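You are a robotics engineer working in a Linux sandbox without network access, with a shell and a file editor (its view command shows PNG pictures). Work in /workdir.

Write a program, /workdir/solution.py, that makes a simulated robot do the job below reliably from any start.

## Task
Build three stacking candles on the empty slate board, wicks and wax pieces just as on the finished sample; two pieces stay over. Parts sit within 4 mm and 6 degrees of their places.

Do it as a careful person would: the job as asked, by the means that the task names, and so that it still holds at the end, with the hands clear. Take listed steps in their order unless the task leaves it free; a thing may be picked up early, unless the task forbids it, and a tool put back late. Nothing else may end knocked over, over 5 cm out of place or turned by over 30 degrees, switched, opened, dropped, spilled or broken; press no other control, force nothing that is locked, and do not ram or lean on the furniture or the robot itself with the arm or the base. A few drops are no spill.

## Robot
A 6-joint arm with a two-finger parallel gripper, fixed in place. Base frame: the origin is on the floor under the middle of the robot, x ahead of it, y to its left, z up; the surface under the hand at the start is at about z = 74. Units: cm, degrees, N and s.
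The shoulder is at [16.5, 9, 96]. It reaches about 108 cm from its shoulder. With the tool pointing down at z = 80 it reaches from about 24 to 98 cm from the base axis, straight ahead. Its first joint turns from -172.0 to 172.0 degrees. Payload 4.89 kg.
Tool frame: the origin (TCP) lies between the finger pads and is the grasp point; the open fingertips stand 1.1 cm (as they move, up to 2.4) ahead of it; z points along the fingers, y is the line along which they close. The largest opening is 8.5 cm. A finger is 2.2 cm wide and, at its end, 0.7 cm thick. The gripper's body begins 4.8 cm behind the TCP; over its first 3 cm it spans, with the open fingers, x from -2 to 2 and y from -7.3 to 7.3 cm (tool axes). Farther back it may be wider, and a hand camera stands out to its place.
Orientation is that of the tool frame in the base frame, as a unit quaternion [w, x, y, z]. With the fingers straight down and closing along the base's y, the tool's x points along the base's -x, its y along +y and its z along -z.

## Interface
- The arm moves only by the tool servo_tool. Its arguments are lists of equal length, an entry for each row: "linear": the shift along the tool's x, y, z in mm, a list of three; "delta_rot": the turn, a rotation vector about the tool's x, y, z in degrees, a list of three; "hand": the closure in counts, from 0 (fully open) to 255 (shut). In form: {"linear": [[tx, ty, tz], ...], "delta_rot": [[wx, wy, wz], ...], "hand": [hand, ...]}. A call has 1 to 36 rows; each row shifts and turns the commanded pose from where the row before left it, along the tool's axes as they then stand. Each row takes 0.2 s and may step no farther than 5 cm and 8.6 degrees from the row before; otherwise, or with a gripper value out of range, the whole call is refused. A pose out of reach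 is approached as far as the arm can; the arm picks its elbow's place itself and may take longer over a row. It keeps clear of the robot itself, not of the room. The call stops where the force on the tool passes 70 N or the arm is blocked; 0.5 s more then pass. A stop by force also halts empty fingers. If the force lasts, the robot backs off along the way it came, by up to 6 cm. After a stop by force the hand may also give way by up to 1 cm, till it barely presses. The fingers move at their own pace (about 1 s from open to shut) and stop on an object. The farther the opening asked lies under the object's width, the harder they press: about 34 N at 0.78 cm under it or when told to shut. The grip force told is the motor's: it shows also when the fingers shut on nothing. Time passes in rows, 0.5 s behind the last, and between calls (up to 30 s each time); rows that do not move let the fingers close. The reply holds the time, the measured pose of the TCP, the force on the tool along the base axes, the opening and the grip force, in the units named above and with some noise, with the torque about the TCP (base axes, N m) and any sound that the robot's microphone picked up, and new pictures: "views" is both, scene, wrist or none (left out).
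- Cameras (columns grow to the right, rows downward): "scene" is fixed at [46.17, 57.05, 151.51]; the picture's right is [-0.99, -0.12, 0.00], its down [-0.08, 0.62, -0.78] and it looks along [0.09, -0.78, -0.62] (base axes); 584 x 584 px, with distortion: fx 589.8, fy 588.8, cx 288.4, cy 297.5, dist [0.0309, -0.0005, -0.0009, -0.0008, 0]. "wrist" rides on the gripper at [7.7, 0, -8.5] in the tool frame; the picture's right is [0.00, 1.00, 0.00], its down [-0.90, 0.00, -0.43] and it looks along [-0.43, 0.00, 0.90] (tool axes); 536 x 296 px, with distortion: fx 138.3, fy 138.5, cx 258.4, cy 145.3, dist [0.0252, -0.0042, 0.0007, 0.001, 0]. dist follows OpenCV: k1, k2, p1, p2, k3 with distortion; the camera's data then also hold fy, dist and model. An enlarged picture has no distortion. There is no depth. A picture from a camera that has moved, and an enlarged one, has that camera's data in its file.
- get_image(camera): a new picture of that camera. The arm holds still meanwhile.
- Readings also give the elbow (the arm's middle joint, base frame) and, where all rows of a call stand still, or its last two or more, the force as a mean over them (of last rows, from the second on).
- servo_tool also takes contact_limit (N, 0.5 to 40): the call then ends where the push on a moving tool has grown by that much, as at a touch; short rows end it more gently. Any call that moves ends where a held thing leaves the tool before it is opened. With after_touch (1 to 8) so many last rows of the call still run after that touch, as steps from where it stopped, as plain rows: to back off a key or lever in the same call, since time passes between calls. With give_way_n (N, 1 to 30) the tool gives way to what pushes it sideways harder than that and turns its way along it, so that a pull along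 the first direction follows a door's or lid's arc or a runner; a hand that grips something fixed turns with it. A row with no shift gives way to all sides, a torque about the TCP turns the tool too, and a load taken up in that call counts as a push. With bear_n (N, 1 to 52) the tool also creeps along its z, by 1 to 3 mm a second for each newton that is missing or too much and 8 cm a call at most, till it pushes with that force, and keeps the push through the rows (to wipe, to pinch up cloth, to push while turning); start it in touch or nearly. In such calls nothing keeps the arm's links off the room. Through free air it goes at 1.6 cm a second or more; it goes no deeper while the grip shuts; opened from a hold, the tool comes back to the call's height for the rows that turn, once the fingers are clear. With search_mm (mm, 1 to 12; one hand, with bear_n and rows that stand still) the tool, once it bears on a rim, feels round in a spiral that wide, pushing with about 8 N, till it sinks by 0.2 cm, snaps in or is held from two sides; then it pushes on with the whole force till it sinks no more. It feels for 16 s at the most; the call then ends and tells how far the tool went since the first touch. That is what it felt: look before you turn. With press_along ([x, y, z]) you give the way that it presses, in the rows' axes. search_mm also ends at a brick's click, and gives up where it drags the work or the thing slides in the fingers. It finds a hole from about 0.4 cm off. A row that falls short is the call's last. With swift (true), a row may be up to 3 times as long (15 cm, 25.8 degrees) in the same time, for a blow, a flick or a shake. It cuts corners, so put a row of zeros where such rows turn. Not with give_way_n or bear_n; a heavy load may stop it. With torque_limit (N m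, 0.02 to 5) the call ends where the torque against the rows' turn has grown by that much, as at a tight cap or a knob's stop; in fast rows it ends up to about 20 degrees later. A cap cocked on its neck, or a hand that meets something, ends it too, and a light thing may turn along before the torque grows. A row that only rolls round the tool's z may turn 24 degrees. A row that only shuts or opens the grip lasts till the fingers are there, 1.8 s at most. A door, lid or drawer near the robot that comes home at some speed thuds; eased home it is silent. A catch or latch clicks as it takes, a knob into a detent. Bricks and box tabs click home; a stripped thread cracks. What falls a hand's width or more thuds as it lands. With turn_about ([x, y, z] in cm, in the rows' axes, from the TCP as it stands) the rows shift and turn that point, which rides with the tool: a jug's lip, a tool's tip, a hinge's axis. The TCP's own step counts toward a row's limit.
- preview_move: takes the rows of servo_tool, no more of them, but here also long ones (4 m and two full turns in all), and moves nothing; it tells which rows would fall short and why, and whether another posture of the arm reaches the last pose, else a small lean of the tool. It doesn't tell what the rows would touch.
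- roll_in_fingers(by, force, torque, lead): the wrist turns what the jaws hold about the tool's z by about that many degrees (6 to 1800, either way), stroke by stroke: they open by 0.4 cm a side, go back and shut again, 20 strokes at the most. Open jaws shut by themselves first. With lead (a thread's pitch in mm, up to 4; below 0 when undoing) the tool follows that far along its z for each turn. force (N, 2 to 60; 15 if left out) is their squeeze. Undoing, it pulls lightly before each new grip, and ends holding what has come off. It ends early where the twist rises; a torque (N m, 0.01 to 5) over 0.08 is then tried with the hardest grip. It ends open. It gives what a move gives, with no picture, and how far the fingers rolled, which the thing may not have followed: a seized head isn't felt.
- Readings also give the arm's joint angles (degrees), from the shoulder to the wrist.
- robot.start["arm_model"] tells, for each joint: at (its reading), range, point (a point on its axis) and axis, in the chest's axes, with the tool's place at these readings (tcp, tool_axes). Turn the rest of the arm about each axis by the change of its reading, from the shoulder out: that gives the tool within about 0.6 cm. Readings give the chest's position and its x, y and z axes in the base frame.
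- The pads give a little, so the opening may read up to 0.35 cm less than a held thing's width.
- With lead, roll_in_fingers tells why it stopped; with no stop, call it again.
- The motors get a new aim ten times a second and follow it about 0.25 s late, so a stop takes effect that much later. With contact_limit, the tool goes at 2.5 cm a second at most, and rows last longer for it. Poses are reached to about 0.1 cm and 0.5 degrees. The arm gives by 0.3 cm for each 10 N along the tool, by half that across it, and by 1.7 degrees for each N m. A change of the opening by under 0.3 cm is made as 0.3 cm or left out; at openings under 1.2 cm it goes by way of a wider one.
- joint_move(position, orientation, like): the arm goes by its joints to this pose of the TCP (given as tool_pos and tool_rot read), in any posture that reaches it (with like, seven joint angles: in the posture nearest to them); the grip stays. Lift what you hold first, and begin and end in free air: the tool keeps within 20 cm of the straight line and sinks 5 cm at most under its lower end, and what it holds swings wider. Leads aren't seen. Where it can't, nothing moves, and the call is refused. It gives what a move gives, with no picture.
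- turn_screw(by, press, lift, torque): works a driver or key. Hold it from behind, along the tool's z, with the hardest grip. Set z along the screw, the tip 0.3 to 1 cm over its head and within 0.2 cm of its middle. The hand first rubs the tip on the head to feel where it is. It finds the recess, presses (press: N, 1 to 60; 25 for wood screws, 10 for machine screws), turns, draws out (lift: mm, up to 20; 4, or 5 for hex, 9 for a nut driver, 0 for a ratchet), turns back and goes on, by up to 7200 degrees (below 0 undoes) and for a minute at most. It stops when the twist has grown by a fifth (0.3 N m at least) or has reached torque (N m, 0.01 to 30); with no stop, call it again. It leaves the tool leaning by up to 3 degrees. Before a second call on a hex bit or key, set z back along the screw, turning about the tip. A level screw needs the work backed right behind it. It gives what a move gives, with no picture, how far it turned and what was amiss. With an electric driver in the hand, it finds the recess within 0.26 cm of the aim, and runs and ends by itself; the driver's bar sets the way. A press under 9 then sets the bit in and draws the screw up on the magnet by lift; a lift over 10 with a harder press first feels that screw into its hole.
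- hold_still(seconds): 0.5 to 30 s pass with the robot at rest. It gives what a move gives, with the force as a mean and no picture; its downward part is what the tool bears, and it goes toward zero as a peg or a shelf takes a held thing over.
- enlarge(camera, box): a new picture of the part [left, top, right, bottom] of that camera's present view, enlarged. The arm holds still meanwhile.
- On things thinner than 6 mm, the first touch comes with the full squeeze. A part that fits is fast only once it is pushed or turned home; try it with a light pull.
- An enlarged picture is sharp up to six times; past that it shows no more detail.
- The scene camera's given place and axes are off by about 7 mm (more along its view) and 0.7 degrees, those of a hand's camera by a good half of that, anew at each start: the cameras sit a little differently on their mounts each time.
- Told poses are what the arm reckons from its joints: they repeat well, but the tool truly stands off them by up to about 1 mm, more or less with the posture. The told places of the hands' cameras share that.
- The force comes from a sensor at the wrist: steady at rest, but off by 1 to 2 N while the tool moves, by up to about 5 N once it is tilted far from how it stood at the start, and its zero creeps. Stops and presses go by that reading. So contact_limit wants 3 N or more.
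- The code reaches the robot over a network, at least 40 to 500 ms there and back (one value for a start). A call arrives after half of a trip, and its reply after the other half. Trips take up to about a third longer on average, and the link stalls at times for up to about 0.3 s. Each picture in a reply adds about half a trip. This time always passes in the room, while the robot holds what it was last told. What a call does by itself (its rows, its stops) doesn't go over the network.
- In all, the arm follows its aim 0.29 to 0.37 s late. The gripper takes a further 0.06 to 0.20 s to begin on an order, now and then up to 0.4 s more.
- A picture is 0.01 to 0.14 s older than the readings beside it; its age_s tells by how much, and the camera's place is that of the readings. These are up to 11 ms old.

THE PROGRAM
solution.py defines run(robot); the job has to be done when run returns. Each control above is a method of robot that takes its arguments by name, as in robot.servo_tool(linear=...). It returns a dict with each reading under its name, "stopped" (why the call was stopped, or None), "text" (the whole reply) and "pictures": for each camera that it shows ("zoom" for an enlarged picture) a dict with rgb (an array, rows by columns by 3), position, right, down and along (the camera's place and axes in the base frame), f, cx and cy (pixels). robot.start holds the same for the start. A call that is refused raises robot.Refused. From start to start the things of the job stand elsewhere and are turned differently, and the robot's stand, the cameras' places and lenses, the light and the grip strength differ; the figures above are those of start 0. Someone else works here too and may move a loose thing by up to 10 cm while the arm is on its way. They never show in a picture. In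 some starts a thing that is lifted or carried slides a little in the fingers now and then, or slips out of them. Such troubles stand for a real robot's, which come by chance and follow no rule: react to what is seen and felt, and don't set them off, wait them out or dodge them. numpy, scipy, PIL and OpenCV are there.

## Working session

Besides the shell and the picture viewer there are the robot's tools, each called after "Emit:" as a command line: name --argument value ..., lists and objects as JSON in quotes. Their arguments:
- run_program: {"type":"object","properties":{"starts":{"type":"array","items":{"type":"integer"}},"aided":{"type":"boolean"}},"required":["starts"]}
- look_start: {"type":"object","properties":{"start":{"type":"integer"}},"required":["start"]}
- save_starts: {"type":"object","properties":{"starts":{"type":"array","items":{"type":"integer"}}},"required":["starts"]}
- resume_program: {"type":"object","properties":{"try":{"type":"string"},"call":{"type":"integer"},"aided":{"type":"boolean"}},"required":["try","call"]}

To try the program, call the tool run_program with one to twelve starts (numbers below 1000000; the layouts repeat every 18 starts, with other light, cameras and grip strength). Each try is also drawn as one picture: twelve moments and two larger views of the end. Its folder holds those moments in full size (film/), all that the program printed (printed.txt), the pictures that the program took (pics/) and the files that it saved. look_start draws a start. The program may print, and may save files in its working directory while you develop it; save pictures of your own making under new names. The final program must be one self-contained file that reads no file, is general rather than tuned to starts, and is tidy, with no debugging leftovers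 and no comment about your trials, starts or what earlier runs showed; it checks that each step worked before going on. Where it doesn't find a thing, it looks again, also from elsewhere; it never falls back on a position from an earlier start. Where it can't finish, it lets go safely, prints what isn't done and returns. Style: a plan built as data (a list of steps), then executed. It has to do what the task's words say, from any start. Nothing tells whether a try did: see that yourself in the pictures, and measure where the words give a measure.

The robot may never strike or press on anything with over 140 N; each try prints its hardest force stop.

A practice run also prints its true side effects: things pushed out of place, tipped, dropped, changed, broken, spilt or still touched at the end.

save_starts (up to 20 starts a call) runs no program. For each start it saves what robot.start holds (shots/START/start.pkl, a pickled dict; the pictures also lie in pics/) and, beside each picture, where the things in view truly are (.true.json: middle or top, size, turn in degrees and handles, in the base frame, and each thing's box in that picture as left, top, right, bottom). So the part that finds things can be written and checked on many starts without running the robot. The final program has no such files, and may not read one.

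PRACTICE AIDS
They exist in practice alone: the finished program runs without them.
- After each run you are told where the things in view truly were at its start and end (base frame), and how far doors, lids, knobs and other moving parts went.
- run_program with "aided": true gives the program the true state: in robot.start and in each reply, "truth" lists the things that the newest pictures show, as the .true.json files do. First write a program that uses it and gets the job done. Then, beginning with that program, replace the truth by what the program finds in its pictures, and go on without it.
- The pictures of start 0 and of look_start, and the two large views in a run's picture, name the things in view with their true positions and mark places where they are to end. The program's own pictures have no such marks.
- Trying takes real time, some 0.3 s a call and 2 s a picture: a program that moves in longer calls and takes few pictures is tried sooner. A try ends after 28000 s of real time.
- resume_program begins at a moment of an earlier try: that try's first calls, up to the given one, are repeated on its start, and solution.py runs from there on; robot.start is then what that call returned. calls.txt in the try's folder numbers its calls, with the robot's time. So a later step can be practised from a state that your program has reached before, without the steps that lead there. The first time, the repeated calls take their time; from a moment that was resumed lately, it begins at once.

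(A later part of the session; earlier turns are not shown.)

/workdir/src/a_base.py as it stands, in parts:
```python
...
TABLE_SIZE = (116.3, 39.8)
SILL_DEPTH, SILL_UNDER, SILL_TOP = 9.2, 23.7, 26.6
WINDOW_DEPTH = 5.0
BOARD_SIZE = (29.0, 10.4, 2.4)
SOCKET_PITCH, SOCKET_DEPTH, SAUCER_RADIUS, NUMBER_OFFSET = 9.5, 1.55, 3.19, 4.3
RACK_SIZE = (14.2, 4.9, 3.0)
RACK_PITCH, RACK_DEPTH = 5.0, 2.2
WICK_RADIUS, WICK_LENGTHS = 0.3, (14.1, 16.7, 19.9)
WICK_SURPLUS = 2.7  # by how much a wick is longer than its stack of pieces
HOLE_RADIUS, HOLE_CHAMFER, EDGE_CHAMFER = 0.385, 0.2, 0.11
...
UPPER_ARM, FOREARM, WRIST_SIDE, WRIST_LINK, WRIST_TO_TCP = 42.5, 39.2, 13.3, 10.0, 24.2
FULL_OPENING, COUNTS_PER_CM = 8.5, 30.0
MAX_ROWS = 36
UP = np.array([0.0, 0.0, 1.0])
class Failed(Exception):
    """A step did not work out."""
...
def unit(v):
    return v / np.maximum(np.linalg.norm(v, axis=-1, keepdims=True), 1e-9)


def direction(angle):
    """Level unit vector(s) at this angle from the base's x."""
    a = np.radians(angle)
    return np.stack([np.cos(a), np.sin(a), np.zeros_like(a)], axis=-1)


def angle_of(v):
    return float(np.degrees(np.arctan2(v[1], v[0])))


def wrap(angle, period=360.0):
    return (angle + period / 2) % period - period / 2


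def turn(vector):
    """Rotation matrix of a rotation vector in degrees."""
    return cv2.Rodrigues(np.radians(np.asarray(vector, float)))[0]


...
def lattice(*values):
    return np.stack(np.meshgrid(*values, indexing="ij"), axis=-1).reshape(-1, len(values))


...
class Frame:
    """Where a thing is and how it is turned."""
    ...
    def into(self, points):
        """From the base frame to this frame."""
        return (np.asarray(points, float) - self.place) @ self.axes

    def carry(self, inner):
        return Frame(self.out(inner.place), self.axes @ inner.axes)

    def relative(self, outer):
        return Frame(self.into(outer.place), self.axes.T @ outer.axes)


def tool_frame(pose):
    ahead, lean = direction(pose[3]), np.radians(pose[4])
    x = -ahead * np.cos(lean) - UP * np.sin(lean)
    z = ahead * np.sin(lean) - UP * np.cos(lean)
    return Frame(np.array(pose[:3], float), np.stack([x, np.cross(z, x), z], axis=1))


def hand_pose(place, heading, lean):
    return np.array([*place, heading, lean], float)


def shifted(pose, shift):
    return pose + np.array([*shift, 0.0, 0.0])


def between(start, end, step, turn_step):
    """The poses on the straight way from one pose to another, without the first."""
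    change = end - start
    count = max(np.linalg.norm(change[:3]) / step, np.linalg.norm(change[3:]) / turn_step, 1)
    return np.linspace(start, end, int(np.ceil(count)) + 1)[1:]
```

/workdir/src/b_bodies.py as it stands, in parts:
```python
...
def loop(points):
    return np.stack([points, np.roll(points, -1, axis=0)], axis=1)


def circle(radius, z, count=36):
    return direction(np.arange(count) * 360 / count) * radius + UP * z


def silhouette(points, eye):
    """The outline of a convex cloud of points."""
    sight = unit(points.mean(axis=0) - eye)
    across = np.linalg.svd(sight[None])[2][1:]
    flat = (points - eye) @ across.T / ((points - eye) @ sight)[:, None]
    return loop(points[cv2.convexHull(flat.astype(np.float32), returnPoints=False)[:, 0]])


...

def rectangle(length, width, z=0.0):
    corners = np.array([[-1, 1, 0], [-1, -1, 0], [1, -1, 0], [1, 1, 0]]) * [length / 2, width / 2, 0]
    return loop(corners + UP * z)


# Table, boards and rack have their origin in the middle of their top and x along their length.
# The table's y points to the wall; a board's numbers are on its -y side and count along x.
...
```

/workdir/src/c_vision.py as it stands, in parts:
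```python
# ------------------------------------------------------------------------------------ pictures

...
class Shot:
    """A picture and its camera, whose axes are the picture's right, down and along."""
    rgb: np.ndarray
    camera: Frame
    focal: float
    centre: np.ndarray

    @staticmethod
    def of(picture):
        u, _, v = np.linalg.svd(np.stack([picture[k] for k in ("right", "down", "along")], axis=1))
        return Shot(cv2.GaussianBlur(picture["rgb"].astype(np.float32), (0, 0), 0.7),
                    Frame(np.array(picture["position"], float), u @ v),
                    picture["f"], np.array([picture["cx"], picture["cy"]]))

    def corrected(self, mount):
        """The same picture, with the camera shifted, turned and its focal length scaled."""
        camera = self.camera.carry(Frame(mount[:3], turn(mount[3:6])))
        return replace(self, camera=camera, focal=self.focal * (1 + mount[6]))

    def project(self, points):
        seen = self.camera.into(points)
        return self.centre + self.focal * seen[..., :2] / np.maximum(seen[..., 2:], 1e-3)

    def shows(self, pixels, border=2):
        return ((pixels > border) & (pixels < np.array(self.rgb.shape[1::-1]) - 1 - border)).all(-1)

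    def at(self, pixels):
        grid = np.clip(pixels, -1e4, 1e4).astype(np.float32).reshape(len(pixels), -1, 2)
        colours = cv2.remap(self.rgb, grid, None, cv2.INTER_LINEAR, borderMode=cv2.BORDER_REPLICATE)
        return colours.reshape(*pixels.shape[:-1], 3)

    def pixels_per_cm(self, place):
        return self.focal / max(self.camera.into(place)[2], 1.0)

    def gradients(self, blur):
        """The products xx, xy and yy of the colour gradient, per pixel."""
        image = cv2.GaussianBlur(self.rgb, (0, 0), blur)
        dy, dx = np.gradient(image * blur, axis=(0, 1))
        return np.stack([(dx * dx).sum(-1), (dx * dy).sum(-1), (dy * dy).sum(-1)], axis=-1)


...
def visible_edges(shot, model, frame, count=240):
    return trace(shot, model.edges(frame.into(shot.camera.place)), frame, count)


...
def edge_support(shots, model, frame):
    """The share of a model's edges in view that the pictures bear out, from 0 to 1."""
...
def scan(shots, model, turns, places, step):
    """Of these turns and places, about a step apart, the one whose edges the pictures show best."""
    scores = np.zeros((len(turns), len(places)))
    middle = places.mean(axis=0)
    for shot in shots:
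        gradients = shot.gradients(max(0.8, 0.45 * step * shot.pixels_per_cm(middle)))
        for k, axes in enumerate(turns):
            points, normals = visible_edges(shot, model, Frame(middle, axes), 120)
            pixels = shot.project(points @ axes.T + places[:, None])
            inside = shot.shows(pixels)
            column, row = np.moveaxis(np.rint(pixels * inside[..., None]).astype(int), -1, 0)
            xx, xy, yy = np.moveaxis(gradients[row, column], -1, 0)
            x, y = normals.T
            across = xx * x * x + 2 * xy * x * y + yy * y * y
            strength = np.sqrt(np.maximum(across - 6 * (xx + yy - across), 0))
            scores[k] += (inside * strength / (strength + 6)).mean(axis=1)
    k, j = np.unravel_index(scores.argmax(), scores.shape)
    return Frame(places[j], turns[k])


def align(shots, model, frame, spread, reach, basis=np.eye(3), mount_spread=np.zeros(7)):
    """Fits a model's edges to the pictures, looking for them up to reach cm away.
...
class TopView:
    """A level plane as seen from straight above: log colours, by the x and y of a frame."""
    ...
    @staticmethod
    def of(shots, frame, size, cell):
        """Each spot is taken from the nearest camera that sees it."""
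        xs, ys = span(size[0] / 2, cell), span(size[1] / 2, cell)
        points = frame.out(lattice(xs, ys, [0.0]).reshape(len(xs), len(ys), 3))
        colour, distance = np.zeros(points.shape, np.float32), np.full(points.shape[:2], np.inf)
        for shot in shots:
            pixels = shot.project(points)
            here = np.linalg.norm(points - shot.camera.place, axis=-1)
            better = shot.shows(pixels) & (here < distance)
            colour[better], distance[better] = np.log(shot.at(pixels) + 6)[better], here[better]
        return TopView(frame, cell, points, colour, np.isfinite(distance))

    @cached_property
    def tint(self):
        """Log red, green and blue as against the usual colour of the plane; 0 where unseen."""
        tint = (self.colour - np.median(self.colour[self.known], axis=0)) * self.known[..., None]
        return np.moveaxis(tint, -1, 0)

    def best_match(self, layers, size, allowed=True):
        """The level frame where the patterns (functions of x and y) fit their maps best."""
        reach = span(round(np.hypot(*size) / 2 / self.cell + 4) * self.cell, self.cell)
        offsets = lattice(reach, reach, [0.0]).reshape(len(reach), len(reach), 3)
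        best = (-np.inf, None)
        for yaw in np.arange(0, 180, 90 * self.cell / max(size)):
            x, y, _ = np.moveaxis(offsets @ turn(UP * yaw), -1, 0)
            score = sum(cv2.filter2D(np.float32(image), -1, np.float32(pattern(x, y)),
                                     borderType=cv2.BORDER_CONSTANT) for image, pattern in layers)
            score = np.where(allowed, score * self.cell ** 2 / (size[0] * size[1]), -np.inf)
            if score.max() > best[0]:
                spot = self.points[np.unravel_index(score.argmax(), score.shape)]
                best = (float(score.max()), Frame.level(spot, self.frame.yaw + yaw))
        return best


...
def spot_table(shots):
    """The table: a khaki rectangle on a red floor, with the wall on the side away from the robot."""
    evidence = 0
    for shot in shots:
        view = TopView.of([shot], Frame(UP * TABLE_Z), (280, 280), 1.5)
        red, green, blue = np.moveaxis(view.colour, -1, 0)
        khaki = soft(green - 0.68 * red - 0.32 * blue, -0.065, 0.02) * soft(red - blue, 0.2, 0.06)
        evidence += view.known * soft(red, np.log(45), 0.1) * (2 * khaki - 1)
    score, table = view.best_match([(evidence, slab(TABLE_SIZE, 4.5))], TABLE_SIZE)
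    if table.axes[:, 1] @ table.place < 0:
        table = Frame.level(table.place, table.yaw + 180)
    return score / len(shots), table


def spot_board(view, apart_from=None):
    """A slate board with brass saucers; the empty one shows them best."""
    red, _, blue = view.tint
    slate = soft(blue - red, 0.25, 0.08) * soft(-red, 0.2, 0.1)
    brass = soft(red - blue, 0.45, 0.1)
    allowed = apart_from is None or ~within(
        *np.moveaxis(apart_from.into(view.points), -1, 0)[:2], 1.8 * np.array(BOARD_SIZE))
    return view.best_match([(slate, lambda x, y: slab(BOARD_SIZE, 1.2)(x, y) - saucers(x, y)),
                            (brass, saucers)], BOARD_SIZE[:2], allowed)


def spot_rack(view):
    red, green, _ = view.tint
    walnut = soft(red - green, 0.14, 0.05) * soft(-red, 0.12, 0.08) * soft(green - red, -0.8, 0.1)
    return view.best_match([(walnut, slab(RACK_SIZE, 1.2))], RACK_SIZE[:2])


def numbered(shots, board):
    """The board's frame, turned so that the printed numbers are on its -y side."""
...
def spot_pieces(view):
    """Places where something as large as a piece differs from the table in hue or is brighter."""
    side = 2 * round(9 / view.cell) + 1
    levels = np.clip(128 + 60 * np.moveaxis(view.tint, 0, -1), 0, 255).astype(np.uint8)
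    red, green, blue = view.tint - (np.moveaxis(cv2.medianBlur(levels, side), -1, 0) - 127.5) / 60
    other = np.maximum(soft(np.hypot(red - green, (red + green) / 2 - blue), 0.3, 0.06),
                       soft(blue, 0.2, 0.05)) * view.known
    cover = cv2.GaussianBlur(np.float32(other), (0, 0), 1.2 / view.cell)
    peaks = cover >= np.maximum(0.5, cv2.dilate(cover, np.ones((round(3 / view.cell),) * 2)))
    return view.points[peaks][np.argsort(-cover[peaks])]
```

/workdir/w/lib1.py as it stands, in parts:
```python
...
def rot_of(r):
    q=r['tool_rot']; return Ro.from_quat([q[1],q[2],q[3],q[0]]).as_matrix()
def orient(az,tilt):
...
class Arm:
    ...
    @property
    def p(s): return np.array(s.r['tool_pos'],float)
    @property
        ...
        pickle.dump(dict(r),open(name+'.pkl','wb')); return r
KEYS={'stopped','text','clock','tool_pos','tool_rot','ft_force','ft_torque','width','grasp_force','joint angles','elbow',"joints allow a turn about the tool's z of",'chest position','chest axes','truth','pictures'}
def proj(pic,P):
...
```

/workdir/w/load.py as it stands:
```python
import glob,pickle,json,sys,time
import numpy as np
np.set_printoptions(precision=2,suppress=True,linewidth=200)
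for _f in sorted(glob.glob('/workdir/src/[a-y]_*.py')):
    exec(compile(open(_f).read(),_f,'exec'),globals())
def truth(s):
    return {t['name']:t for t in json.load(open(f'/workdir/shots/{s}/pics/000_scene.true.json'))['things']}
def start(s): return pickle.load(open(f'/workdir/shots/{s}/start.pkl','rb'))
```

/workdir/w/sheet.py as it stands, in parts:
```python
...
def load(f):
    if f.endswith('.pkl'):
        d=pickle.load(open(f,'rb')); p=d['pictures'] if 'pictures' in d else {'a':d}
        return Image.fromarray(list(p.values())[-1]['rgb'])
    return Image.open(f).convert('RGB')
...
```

View /workdir/w/a.png

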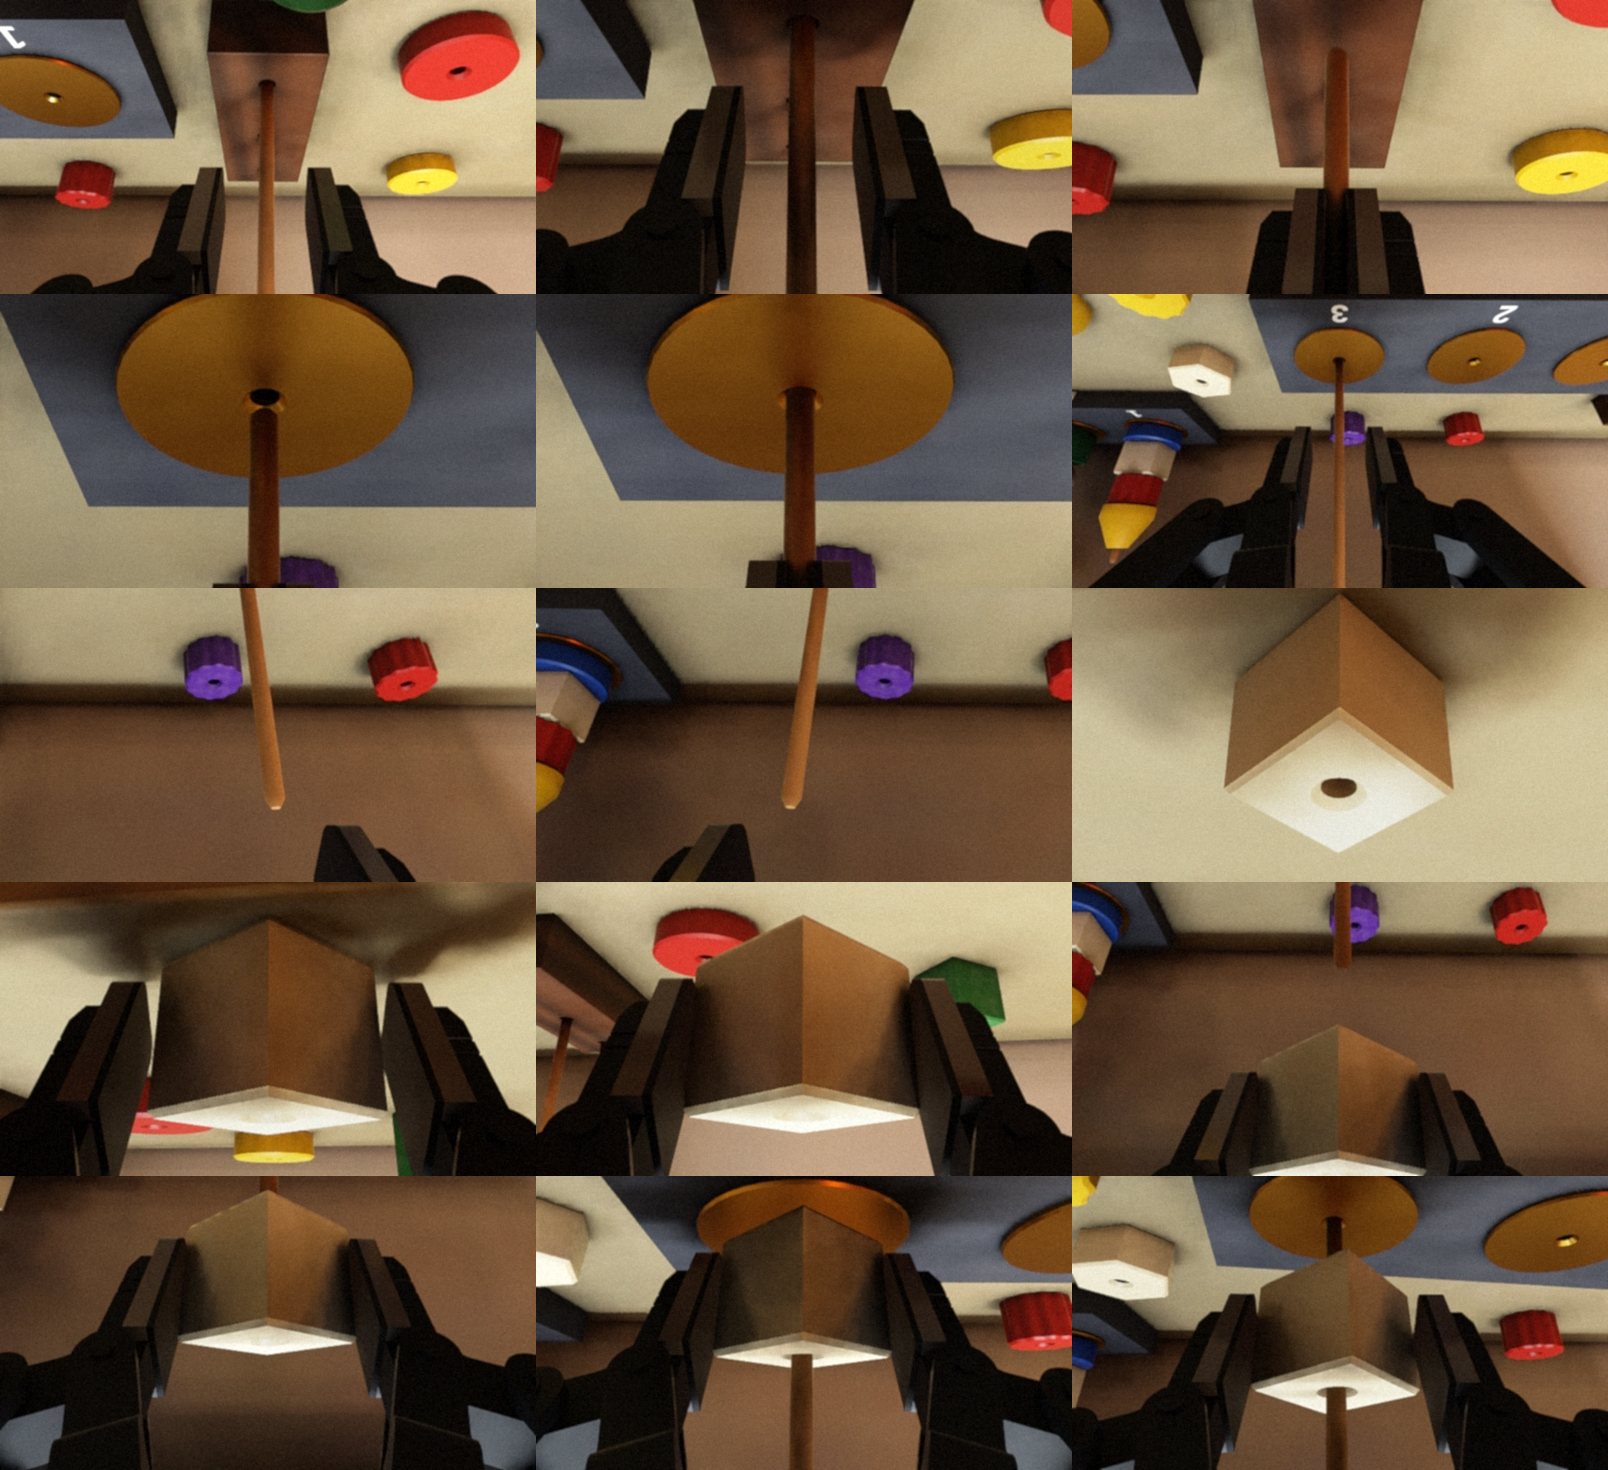

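```bash
cd /workdir; cat > src/d_arm.py <<'E'
# ----------------------------------------------------------------------------------------- arm
# For keeping clear of things, the hand and the arm are clouds of spheres (x, y, z, radius).

def packed(low, high, radius):
    """Spheres that fill a box."""
    return lattice(*[np.linspace(a + radius, b - radius, round((b - a - 2 * radius) / radius / 1.3) + 1)
                     for a, b in zip(low, high)], [radius])


def chain(start, end, radius):
    count = int(np.ceil(np.linalg.norm(np.subtract(end, start)) / radius)) + 1
    return np.linspace([*start, radius], [*end, radius], count)


def carried(frame, spheres):
    return np.column_stack([frame.out(spheres[:, :3]), spheres[:, 3]])


def fingertip(opening):
    """How far the fingertips stand ahead of the TCP."""
    return np.sqrt(5.7 ** 2 - (opening / 2 - 0.57) ** 2) - 3.3


def finger_spheres(opening):
    y, z = opening / 2, fingertip(opening)
    finger = np.concatenate([
        packed((-1.1, y, z - 3.75), (1.1, y + 0.7, z), 0.35),
        packed((-1.3, y + 0.3, z - 4.8), (1.3, y + 1.3, z - 1.2), 0.5),
        *[chain((x, y + 0.8, z - 4.6), (x, 5.2 + opening / 8, -7), 1.0) for x in (-0.6, 0.6)],
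        *[chain((x, y + 0.6, z - 4.8), (x, 1.3, -8.1), 0.8) for x in (-1.2, 1.2)],
        chain((0, 5.2 + opening / 8, -7), (0, 3, -9.5), 1.1)])
    return np.concatenate([finger, finger * [1, -1, 1, 1]])


HAND_SPHERES = np.concatenate([
    packed((-3, -4.2, -11), (3, 4.2, -7.8), 1.5),
    chain((0, 0, -12.5), (0, 0, -WRIST_TO_TCP), 4.0),
    packed((-5.45, -2.1, -11.7), (-3.15, 2.1, -8.2), 0.55),
    carried(Frame(np.array([7.7, 0, -8.5]), turn([0, -25.4, 0])),
            packed((-1.3, -1.3, -2.6), (1.3, 1.3, 0), 0.55)),
    chain((8.5, 0, -11), (3, 0, -14), 0.8)])


def arm_spheres(tools, shoulder):
    """The wrist and forearm for each of these tool frames, and whether the arm gets there."""
    along = np.array([tool.axes[:, 2] for tool in tools])
    wrist = np.array([tool.place for tool in tools]) - WRIST_TO_TCP * along
    x, y, _ = (wrist - shoulder).T
    swing = np.degrees(np.arctan2(y, x) - np.arcsin(np.minimum(WRIST_SIDE / np.hypot(x, y), 1)))
    side = direction(swing + 90)
    second = wrist - WRIST_LINK * unit(np.cross(along, side))
    first = second - WRIST_SIDE * side
    reach = np.linalg.norm(first - shoulder, axis=1, keepdims=True)
    out = (first - shoulder) / reach
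    ahead = (UPPER_ARM ** 2 - FOREARM ** 2 + reach ** 2) / (2 * reach)
    rise = np.sqrt(np.maximum(UPPER_ARM ** 2 - ahead ** 2, 0))
    elbow = shoulder + ahead * out + rise * np.cross(out, side)
    centres = np.concatenate([np.linspace(wrist, second, 3), np.linspace(second, first, 4)[1:],
                              np.linspace(first, elbow, 8)[1:]]).swapaxes(0, 1)
    within_reach = (reach[:, 0] < UPPER_ARM + FOREARM - 2) & (np.hypot(x, y) > WRIST_SIDE + 6)
    steady = abs((along * side).sum(axis=1)) < 0.9
    return np.pad(centres, ((0, 0), (0, 0), (0, 1)), constant_values=5.8), within_reach & steady, swing


class Arm:
    """Moves the hand, grips and takes pictures."""

    def __init__(self, robot):
        self.robot, self.reading, self.counts = robot, robot.start, 0
        self.shoulder = np.add(robot.start["chest position"], robot.start["arm_model"]["point"][0])
        self.whole_view = Shot.of(robot.start["pictures"]["wrist"])
        self.lens = self.tool.relative(self.whole_view.camera)
        self.mount = np.zeros(7)

    @property
    def tool(self):
        rotation = Rotation.from_quat(np.roll(self.reading["tool_rot"], -1))
        return Frame(np.array(self.reading["tool_pos"], float), rotation.as_matrix())

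    @property
    def pose(self):
        tool, joints = self.tool, self.reading["joint angles"]
        roughly = joints[0] - joints[-1]
        heading = roughly + wrap(angle_of(tool.axes[:, 1]) - 90 - roughly)
        along = tool.axes[:, 2]
        return hand_pose(tool.place, heading, angle_of([-along[2], along @ direction(heading)]))

    @property
    def opening(self):
        return float(np.clip(self.reading["width"], 0, FULL_OPENING))

    def follow(self, poses, **options):
        """Goes through these poses, one to a row. Tells why it stopped early, if it did."""
        frames = [self.tool, *map(tool_frame, [*poses, poses[-1], poses[-1]])]
        rows = [before.relative(after) for before, after in itertools.pairwise(frames)]
        for first in range(0, len(rows), MAX_ROWS):
            batch = rows[first:first + MAX_ROWS]
            self.reading = self.robot.servo_tool(
                linear=[(10 * row.place).tolist() for row in batch],
                delta_rot=[Rotation.from_matrix(row.axes).as_rotvec(degrees=True).tolist()
                           for row in batch],
                hand=[self.counts] * len(batch), **options)
            if self.reading["stopped"]:
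                return self.reading["stopped"]
        return None

    def move(self, *corners, step=3.5):
        """Goes through free air in straight lines, with a halt at each corner."""
        poses = []
        for start, end in itertools.pairwise([self.pose, *corners]):
            poses += [*between(start, end, step, 7.0), end]
        reason = self.follow(poses[:-1])
        if reason or np.linalg.norm(self.tool.place - corners[-1][:3]) > 1.5:
            raise Failed(f"the hand did not arrive ({reason or 'it fell short'})")

    def settle(self, pose):
        """Closes the last gap to a pose nearby."""
        for _ in range(3):
            if np.linalg.norm(self.tool.place - pose[:3]) < 0.04:
                break
            self.move(pose, step=1.0)

    def feel(self, pose, force, step=0.5):
        """Goes slowly to a pose, and tells whether a push of this force stopped it before."""
        return self.follow(between(self.pose, pose, step, 3.0), contact_limit=force) is not None

    def grip(self, opening):
        self.counts = int(np.clip(round(255 - opening * COUNTS_PER_CM), 0, 255))
        self.reading = self.robot.servo_tool(linear=[[0, 0, 0]], delta_rot=[[0, 0, 0]],
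                                             hand=[self.counts])

    def snap(self, target, radius):
        """An enlarged picture of what lies within this radius of the target."""
        view = replace(self.whole_view, camera=self.tool.carry(self.lens))
        size = np.array(view.rgb.shape[1::-1], float)
        half = size / 2 * np.clip(2 * radius * view.pixels_per_cm(target) / size[1], 1 / 6, 1)
        middle = np.clip(view.project(target), half, size - half)
        box = np.clip([*(middle - half), *(middle + half)], 0, [*size, *size])
        shot = Shot.of(self.robot.enlarge(camera="wrist", box=box.tolist())["pictures"]["zoom"])
        shot.camera.place = self.tool.place + shot.camera.axes @ self.lens.axes.T @ self.lens.place
        fingers = carried(self.tool, finger_spheres(self.opening))
        return shot.corrected(self.mount).behind_spheres(fingers)
E
cat > src/e_scene.py <<'E'
# --------------------------------------------------------------------------------------- scene

@dataclass
class Solid:
    """A block that stands on the origin of its frame, with its upright edges rounded."""
    frame: Frame
    size: tuple
    rounding: float = 0.0

    @staticmethod
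    def under(frame, size, centre=(0, 0, 0)):
        """The block whose top has its middle at this point of the frame."""
        return Solid(Frame(frame.out(centre - UP * size[2]), frame.axes), size)

    @staticmethod
    def post(frame, radius, height):
        return Solid(frame, (2 * radius, 2 * radius, height), radius)

    def corners(self):
        flat = (circle(self.rounding, 0, 12)[:, None] + rectangle(
            self.size[0] - 2 * self.rounding, self.size[1] - 2 * self.rounding)[:, 0]).reshape(-1, 3)
        return self.frame.out(np.concatenate([flat, flat + UP * self.size[2]]))

    def distance(self, points):
        x, y, z = np.moveaxis(abs(self.frame.into(points) - UP * self.size[2] / 2), -1, 0)
        x, y = x - self.size[0] / 2 + self.rounding, y - self.size[1] / 2 + self.rounding
        return outside(outside(x, y) - self.rounding, z - self.size[2] / 2)


def outside(a, b):
    """The signed distance from the corner of the plane where both a and b are negative."""
    return np.hypot(np.maximum(a, 0), np.maximum(b, 0)) + np.minimum(np.maximum(a, b), 0)


@dataclass(eq=False)
class Piece:
    shape: Shape
    colour: np.ndarray
    frame: Frame

    @property
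    def solid(self):
        return Solid.post(self.frame, self.shape.radius, self.shape.height)

    @property
    def spheres(self):
        radius, height = self.shape.radius, self.shape.height
        return np.concatenate([np.column_stack([circle(radius - 0.5, z, 12), [0.6] * 12])
                               for z in (0.6, height - 0.6)])


@dataclass(eq=False)
class Wick:
    """Its frame stands at its foot, with z along it."""
    length: float
    frame: Frame

    @property
    def solid(self):
        return Solid.post(self.frame, WICK_RADIUS, self.length)

    @property
    def spheres(self):
        return chain(UP * WICK_RADIUS, UP * (self.length - WICK_RADIUS), WICK_RADIUS + 0.05)

    def at(self, z):
        """The point of its axis at this height."""
        axis = self.frame.axes[:, 2]
        return self.frame.place + axis * (z - self.frame.place[2]) / axis[2]


@dataclass
class Scene:
    """What is known of the workplace. Until it has been looked over, anything may stand on it."""
    table: Frame
    board: Frame = None
    sample: Frame = None
    rack: Frame = None
    things: list = field(default_factory=list)

    def room(self):
        length, depth = TABLE_SIZE
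        return [Solid.under(self.table, (400, depth, 80)),
                Solid.under(self.table, (400, 40, 200), (0, depth / 2 + 20, 120)),
                Solid.under(self.table, (400, 2 * WINDOW_DEPTH, 90), (0, depth / 2, SILL_TOP + 90)),
                Solid.under(self.table, (400, 2 * SILL_DEPTH, SILL_TOP - SILL_UNDER),
                            (0, depth / 2, SILL_TOP)),
                Solid.under(self.table, (80, 120, 15), (length / 2 + 46, 0, 15))]

    def stands(self):
        """The boards, the candles of the sample and the rack."""
        solids = [Solid.under(frame, size) for frame, size in (
            (self.board, BOARD_SIZE), (self.sample, BOARD_SIZE), (self.rack, RACK_SIZE)) if frame]
        if self.sample:
            solids += [Solid.post(self.sample.carry(Frame(socket)), SAUCER_RADIUS,
                                  max(WICK_LENGTHS) - SOCKET_DEPTH) for socket in SOCKETS]
        return solids

    def solids(self, without=()):
        if not (self.board and self.sample and self.rack):
            return [*self.room(), Solid(self.table, (*TABLE_SIZE, max(WICK_LENGTHS) + 2))]
        return [*self.room(), *self.stands(), *[t.solid for t in self.things if t not in without]]


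@dataclass
class Room:
    """Tells where the hand, with this opening and this load, stays clear of these solids."""
    solids: list
    shoulder: np.ndarray
    opening: float
    load: np.ndarray = field(default_factory=lambda: np.zeros((0, 4)))

    def clearance(self, poses):
        """The least distance to anything, up to 3 cm, at each pose; -inf where out of reach."""
        poses = np.reshape(poses, (-1, 5))
        tools = [tool_frame(pose) for pose in poses]
        hand = np.concatenate([finger_spheres(self.opening), HAND_SPHERES, self.load])
        arm, reachable, swing = arm_spheres(tools, self.shoulder)
        spheres = np.concatenate([[carried(tool, hand) for tool in tools], arm], axis=1)
        low = (spheres[..., :3] - spheres[..., 3:]).min(axis=1) - 3
        high = (spheres[..., :3] + spheres[..., 3:]).max(axis=1) + 3
        gaps = np.where(reachable & (abs(swing - poses[:, 3]) < 160), 3.0, -np.inf)
        for solid in self.solids:
            corners = solid.corners()
            near = ((low < corners.max(axis=0)) & (high > corners.min(axis=0))).all(1) & (gaps > -3)
            if near.any():
                distance = solid.distance(spheres[near, :, :3]) - spheres[near, :, 3]
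                gaps[near] = np.minimum(gaps[near], distance.min(axis=1))
        return gaps

    def along(self, *corners):
        """The least clearance on the straight ways through these poses."""
        ways = [between(a, b, 0.7, 2.0) for a, b in itertools.pairwise(corners)]
        return self.clearance(np.concatenate([[corners[0]], *ways])).min()

    def route(self, start, goal, inward, margin=1.6):
        """The corners of the shortest clear way by places above and behind its two ends."""
        ends = np.array([start, goal])
        tight = np.minimum(self.clearance(ends), margin) - 0.15
        nodes = np.array([shifted(end, UP * rise + back * distance) for end in ends
                          for back in (-direction(end[3]), inward)
                          for rise, distance in lattice([0, 4, 9, 17, 28], [0, 6, 13, 24])])
        nodes = np.concatenate([ends, np.unique(nodes[self.clearance(nodes) > margin], axis=0)])

        def is_clear(a, b):
            poses = between(a, b, 1.0, 2.5)
            from_ends = np.linalg.norm(poses[:, None, :3] - ends[:, :3], axis=2)
            needed = np.minimum((np.maximum(tight, -2) + 0.12 * from_ends).min(axis=1), margin)
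            return all((self.clearance(poses[k::4]) >= needed[k::4]).all()
                       for k in range(min(4, len(poses))))

        def cost(a, b):
            return np.linalg.norm((nodes[a] - nodes[b]) * [1, 1, 1, 0.3, 0.3])

        queue, done = [(0.0, 0.0, [0])], set()
        while queue:
            _, spent, way = heapq.heappop(queue)
            if way[-1] in done or (len(way) > 1 and not is_clear(*nodes[way[-2:]])):
                continue
            if way[-1] == 1:
                return nodes[way[1:]]
            done.add(way[-1])
            for node in set(range(len(nodes))) - done:
                total = spent + cost(way[-1], node) + 4
                heapq.heappush(queue, (total + cost(node, 1), total, [*way, node]))
        raise Failed("there is no clear way for the hand")
E
python - <<'E'
import re
p='/workdir/src/c_vision.py'; s=open(p).read()
s=s.replace('''    centre: np.ndarray

    @staticmethod
    def of(picture):
        u, _, v = np.linalg.svd(np.stack([picture[k] for k in ("right", "down", "along")], axis=1))
        return Shot(cv2.GaussianBlur(picture["rgb"].astype(np.float32), (0, 0), 0.7),
                    Frame(np.array(picture["position"], float), u @ v),
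                    picture["f"], np.array([picture["cx"], picture["cy"]]))
''','''    centre: np.ndarray
    hidden: np.ndarray

    @staticmethod
    def of(picture):
        u, _, v = np.linalg.svd(np.stack([picture[k] for k in ("right", "down", "along")], axis=1))
        return Shot(cv2.GaussianBlur(picture["rgb"].astype(np.float32), (0, 0), 0.7),
                    Frame(np.array(picture["position"], float), u @ v),
                    picture["f"], np.array([picture["cx"], picture["cy"]]),
                    np.pad(np.zeros(np.subtract(picture["rgb"].shape[:2], 6), np.uint8), 3,
                           constant_values=1))

    def behind(self, clouds):
        """The same picture, with what these convex clouds of points cover marked as hidden."""
        hidden = self.hidden.copy()
        for cloud in clouds:
            if self.camera.into(cloud)[:, 2].min() > 0.5:
                cv2.fillConvexPoly(hidden, cv2.convexHull(np.int32(np.rint(self.project(cloud)))), 1)
        return replace(self, hidden=hidden)

    def behind_spheres(self, spheres):
        rims = unit(lattice([-1, 0, 1], [-1, 0, 1], [-1, 0, 1]))
        return self.behind(spheres[:, None, :3] + (spheres[:, None, 3:] + 0.15) * rims)
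''')
s=s.replace('''    def shows(self, pixels, border=2):
        return ((pixels > border) & (pixels < np.array(self.rgb.shape[1::-1]) - 1 - border)).all(-1)
''','''    def cells(self, pixels):
        """The rows and columns of these pixels, or of the picture's rim where they lie beyond."""
        cells = np.clip(np.rint(pixels[..., ::-1]), 0, np.subtract(self.hidden.shape, 1))
        return tuple(np.moveaxis(cells.astype(int), -1, 0))

    def shows(self, pixels):
        return self.hidden[self.cells(pixels)] == 0
''')
s=s.replace('''            inside = shot.shows(pixels)
            column, row = np.moveaxis(np.rint(pixels * inside[..., None]).astype(int), -1, 0)
            xx, xy, yy = np.moveaxis(gradients[row, column], -1, 0)
''','''            xx, xy, yy = np.moveaxis(gradients[shot.cells(pixels)], -1, 0)
''')
s=s.replace("scores[k] += (inside * strength","scores[k] += (shot.shows(pixels) * strength")
s=s.replace('''            better = shot.shows(pixels) & (here < distance)
            colour[better], distance[better] = np.log(shot.at(pixels) + 6)[better], here[better]
''','''            seen = shot.shows(pixels)
            better, logs = seen & (here < distance), np.log(shot.at(pixels) + 6)
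            if better.any():
                colour[better] = logs[better] - (np.median(logs[seen], axis=0) if relative else 0)
                distance[better] = here[better]
''')
s=s.replace('''    def of(shots, frame, size, cell):
        """Each spot is taken from the nearest camera that sees it."""''','''    def of(shots, frame, size, cell, relative=True):
        """Each spot is taken from the nearest camera that sees it.

        Relative colours are those against the usual colour of the plane; unseen spots are 0.
        """''')
a=s.index("    @cached_property\n    def tint"); b=s.index("    def best_match")
s=s[:a]+s[b:]
s=s.replace("(280, 280), 1.5)","(280, 280), 1.5, relative=False)")
s=s.replace("red, _, blue = view.tint","red, _, blue = np.moveaxis(view.colour, -1, 0)").replace("red, green, _ = view.tint","red, green, _ = np.moveaxis(view.colour, -1, 0)")
s=s.replace('''    levels = np.clip(128 + 60 * np.moveaxis(view.tint, 0, -1), 0, 255).astype(np.uint8)
    red, green, blue = view.tint - (np.moveaxis(cv2.medianBlur(levels, side), -1, 0) - 127.5) / 60
''','''    around = cv2.medianBlur(np.clip(128 + 60 * view.colour, 0, 255).astype(np.uint8), side)
    red, green, blue = np.moveaxis(view.colour - (around - 127.5) / 60, -1, 0)
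''')
open(p,'w').write(s)
p='/workdir/src/a_base.py'; s=open(p).read()
s=s.replace('''def shifted(pose''','''def putting(spot, target, heading, lean):
    """The hand pose that puts this spot of the tool frame at the target."""
    return hand_pose(target - tool_frame([0, 0, 0, heading, lean]).out(spot), heading, lean)


def shifted(pose''')
open(p,'w').write(s)
E
cat > w/t.py <<'E'
exec(open('/workdir/w/load.py').read())
class R: pass
def shot(f):
    d=pickle.load(open(f,'rb')); r=R(); r.start=start(10); A=Arm(r); A.reading=d['arm']
    s=Shot.of(d['pictures']['zoom']); s.camera.place=A.tool.place+s.camera.axes@A.lens.axes.T@A.lens.place
    return s.behind_spheres(carried(A.tool,finger_spheres(A.opening))),A
ims=[]
for f in ['005_start10/sv1','006_start10/w_at','006_start10/w_lift','006_start10/w_free','006_start10/crea_lift','006_start10/crea_on']:
    s,A=shot('runs/'+f+'.pkl'); im=s.rgb.copy(); im[s.hidden>0]+=[0,50,50]; ims.append(im.clip(0,255).astype('u1')[:290,:530])
    sp,ok,sw=arm_spheres([A.tool],A.shoulder); print(A.pose,sp[0,-1],A.reading['elbow'],ok,sw,A.reading['joint angles'])
cv2.imwrite('w/a.png',np.vstack([np.hstack(ims[:3]),np.hstack(ims[3:])])[...,::-1])
print(len(finger_spheres(3)),len(HAND_SPHERES))
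E
python w/t.py
```

```text
[ 69.66 -29.39 104.3  -45.03  -0.34] [ 22.26 -11.74 133.47   5.8 ] [22.62, -11.2, 133.5] [ True] [-35.81] [-35.9, 28.1, 0.0, 69.1, 96.9, 89.7, 9.1]
[ 73.4  -33.01  81.08 -44.25  34.82] [ 30.03 -16.56 126.9    5.8 ] [30.41, -16.01, 126.9] [ True] [-34.55] [-34.6, 43.3, 0.0, 100.4, 178.1, 95.4, 8.1]
[ 73.46 -33.06  85.64 -44.25  34.82] [ 27.81 -15.03 129.24   5.8 ] [28.2, -14.5, 129.22] [ True] [-34.56] [-34.6, 38.5, 0.0, 100.0, 173.0, 95.4, 8.1]
[ 51.09 -52.54  85.63 -44.32  34.9 ] [ 15.76 -20.51 131.92   5.8 ] [16.4, -20.18, 131.89] [ True] [-64.54] [-64.6, 32.3, 0.0, 112.2, 177.8, 78.5, -16.8]
[ 76.12 -12.44  84.79 -52.95  34.78] [ 31.25  -6.17 129.63   5.8 ] [31.39, -5.5, 129.6] [ True] [-13.71] [-13.8, 37.7, 0.0, 101.6, 167.6, 111.1, 33.7]
[ 54.49 -55.99  91.6  -44.7   34.97] [ 15.92 -19.3  132.55   5.8 ] [16.51, -18.99, 132.59] [ True] [-62.79] [-62.9, 30.6, 0.0, 102.2, 166.4, 79.8, -15.3]
168 112
```

View /workdir/w/a.png

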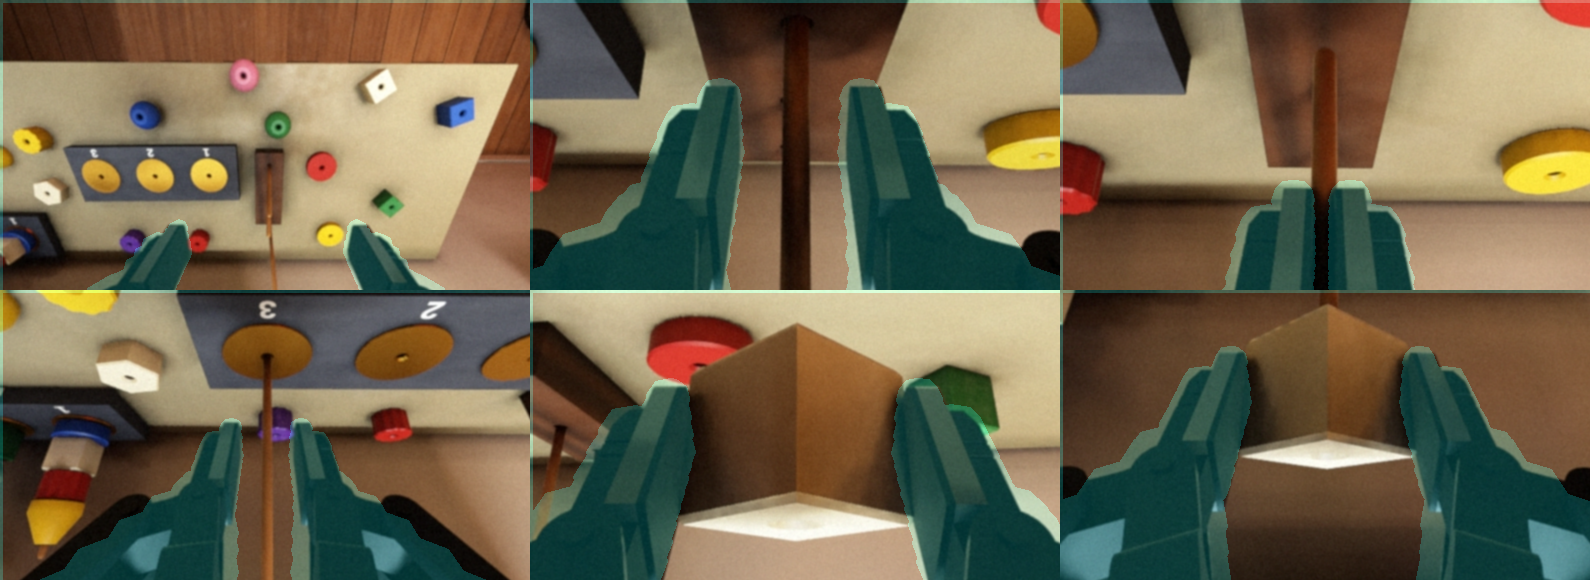

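```bash
cd /workdir; python - <<'E'
p='/workdir/src/d_arm.py'; s=open(p).read()
s=s.replace('''        *[chain((x, y + 0.8, z - 4.6), (x, 5.2 + opening / 8, -7), 1.0) for x in (-0.6, 0.6)],
''','''        *[chain((x, y + 0.8, z - 4.6), (x, y + 2.7, z - 5.3), 0.9) for x in (-0.4, 0.4)],
        chain((0, y + 2.7, z - 5.3), (0, 5.2 + opening / 8, -7), 1.1),
''')
open(p,'w').write(s)
p='/workdir/src/b_bodies.py'; s=open(p).read()
a=s.index("@dataclass\nclass Stick"); b=s.index("def rectangle")
s=s[:a]+'''@dataclass
class Stick:
    """The stretch between two heights of a wick, which is tapered at both ends."""
    length: float
    low: float
    high: float

    def edges(self, eye):
        profile = [0, WICK_TAPER, self.length - WICK_TAPER, self.length]
        heights = np.clip(profile, self.low, self.high)
        radii = np.interp(heights, profile, [WICK_TIP, WICK_RADIUS, WICK_RADIUS, WICK_TIP])
        outline = silhouette(np.concatenate([circle(r, z) for r, z in zip(radii, heights)]), eye)
        z = outline[:, :, 2]
        return outline[(z[:, 0] != z[:, 1]) | (z[:, 0] == 0) | (z[:, 0] == self.length)]


@dataclass
class Lines:
    """Edges that show from wherever the camera looks, and the outline of a body, if it has one."""
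    segments: np.ndarray
    body: np.ndarray = None

    def edges(self, eye):
        if self.body is None:
            return self.segments
        outline = silhouette(self.body, eye)
        return np.concatenate([self.segments, outline[outline[:, :, 2].min(axis=1) < -1]])


'''+s[b:]
a=s.index("# Table, boards and rack")
s=s[:a]+'''def block(size, top=0.0):
    return np.concatenate([rectangle(*size[:2], z)[:, 0] for z in (top, -size[2])])


# Table, boards and rack have their origin in the middle of their top and x along their length.
# The table's y points to the wall; a board's numbers are on its -y side and count along x.
SOCKETS = np.outer([-1, 0, 1], [SOCKET_PITCH, 0, 0])
RACK_HOLES = np.outer([-1, 0, 1], [RACK_PITCH, 0, 0])
TABLE_EDGES = Lines(rectangle(*TABLE_SIZE)[:3])
RACK_EDGES = Lines(rectangle(*RACK_SIZE[:2]), block(RACK_SIZE))
SAUCERS = Lines(np.concatenate([loop(circle(SAUCER_RADIUS, 0, 72) + s) for s in SOCKETS]))
BOARD_EDGES = Lines(np.concatenate([SAUCERS.segments, rectangle(*BOARD_SIZE[:2], -SAUCER_RISE)]),
                    block(BOARD_SIZE, -SAUCER_RISE))
'''
open(p,'w').write(s)
p='/workdir/src/a_base.py'; s=open(p).read()
s=s.replace('''SOCKET_PITCH, SOCKET_DEPTH, SAUCER_RADIUS, NUMBER_OFFSET = 9.5, 1.55, 3.19, 4.3
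''','''SOCKET_PITCH, SOCKET_DEPTH, NUMBER_OFFSET = 9.5, 1.55, 4.3
SAUCER_RADIUS, SAUCER_RISE = 3.19, 0.15
''').replace('''WICK_RADIUS, WICK_LENGTHS = 0.3, (14.1, 16.7, 19.9)
''','''WICK_RADIUS, WICK_TIP, WICK_TAPER, WICK_LENGTHS = 0.3, 0.16, 0.35, (14.1, 16.7, 19.9)
''')
open(p,'w').write(s)
E
cat >> w/load.py <<'E'
class _R: pass
def rawshot(f,s=10):
    d=pickle.load(open(f,'rb')); r=_R(); r.start=start(s); A=Arm(r); A.reading=d['arm']
    s=Shot.of(d['pictures']['zoom']); s.camera.place=A.tool.place+s.camera.axes@A.lens.axes.T@A.lens.place
    return s.behind_spheres(carried(A.tool,finger_spheres(A.opening)))
def draw(shot,items=(),scale=1,text=''):
    im=shot.rgb.copy(); im[shot.hidden>0]+=[0,25,25]; im=cv2.resize(im.clip(0,255).astype('u1'),None,fx=scale,fy=scale,interpolation=cv2.INTER_CUBIC)
    for m,f in items:
        pts,_=visible_edges(shot,m,f,150); px=shot.project(f.out(pts))
        for q,ok in zip(px,shot.shows(px)):
            if ok: cv2.circle(im,tuple(int(v) for v in np.rint(((q+.5)*scale-.5)*16)),12,(0,255,255),-1,cv2.LINE_AA,4)
    cv2.putText(im,text,(5,16),0,.5,(255,255,255),3); cv2.putText(im,text,(5,16),0,.5,(0,0,0),1)
    return im
def sheet(ims,cols=3,f='/workdir/w/a.png'):
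    h=max(i.shape[0] for i in ims); w=max(i.shape[1] for i in ims); o=np.zeros((h*((len(ims)+cols-1)//cols),w*cols,3),'u1')
    for k,i in enumerate(ims): o[k//cols*h:k//cols*h+i.shape[0],k%cols*w:k%cols*w+i.shape[1]]=i
    cv2.imwrite(f,o[...,::-1])
def topim(v,pts=(),scale=3):
    im=np.clip(150*np.exp(v.colour)*v.known[...,None],0,255).astype('u1').transpose(1,0,2)[::-1]; im=cv2.resize(im,None,fx=scale,fy=scale,interpolation=cv2.INTER_NEAREST)
    for p in pts:
        q=v.frame.into(p); cv2.circle(im,(int(im.shape[1]/2+q[0]/v.cell*scale),int(im.shape[0]/2-q[1]/v.cell*scale)),3,(0,0,0),-1)
    return im
E
cat > w/t.py <<'E'
exec(open('/workdir/w/load.py').read())
S=[rawshot(f'runs/005_start10/sv{k}.pkl') for k in range(4)]
st=start(10); sc,tb=spot_table([Shot.of(st['pictures'][k]) for k in ('scene','wrist')])
t=time.time()
tb2,_=align(S,TABLE_EDGES,tb,(3,3,0,0,0,2),4); print(tb.place,tb2.place,tb2.yaw,edge_support(S,TABLE_EDGES,tb2),time.time()-t)
tb=tb2
def top(z,cell,S=S): return TopView.of(S,Frame(tb.place+UP*z,tb.axes),TABLE_SIZE,cell)
v=top(2.4,.5); s1,b=spot_board(v); s2,sm=spot_board(v,b); s3,rk=spot_rack(top(3,.4)); print(s1,b.place,b.yaw,s2,sm.place,sm.yaw,s3,rk.place,rk.yaw,time.time()-t)
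b,_=align(S,BOARD_EDGES,b,(1,1,0,0,0,3),1); sm,_=align(S,BOARD_EDGES,sm,(1,1,0,0,0,3),1); rk,_=align(S,RACK_EDGES,rk,(1,1,0,0,0,5),1)
b=numbered(S,b); sm=numbered(S,sm)
print(b.place,b.yaw,sm.place,sm.yaw,rk.place,rk.yaw,[edge_support(S,m,f) for m,f in((BOARD_EDGES,b),(BOARD_EDGES,sm),(RACK_EDGES,rk))],time.time()-t)
scn=Scene(tb,b,sm,rk)
M=[s.behind([x.corners() for x in scn.stands()]) for s in S]
v2=top(1.8,.4,M); P=spot_pieces(v2); print(len(P))
sheet([draw(s,[(TABLE_EDGES,tb),(BOARD_EDGES,b),(BOARD_EDGES,sm),(RACK_EDGES,rk)],1.6) for s in S]+[topim(v),topim(v2,P)],2)
E
python w/t.py
```

```text
[ 63.23 -51.18  74.  ] [ 62.75 -50.17  74.  ] -135.11926818701488 0.7300156046687521 0.07449460029602051
0.8151372671127319 [ 60.99 -49.12  76.4 ] -133.56754404908384 0.5329333543777466 [ 42.76 -86.23  76.4 ] -135.11926818701488 0.8548368215560913 [ 62.04 -75.6   77.  ] -135.11926818701488 1.7725918292999268
[ 61.04 -49.1   76.4 ] -134.46527333509476 [ 42.85 -86.7   76.4 ] -135.69205494072648 [ 61.73 -75.08  77.  ] -135.19392024663742 [0.683250719109137, 0.5352061867179335, 0.42289674111334924] 2.0244996547698975
31
```

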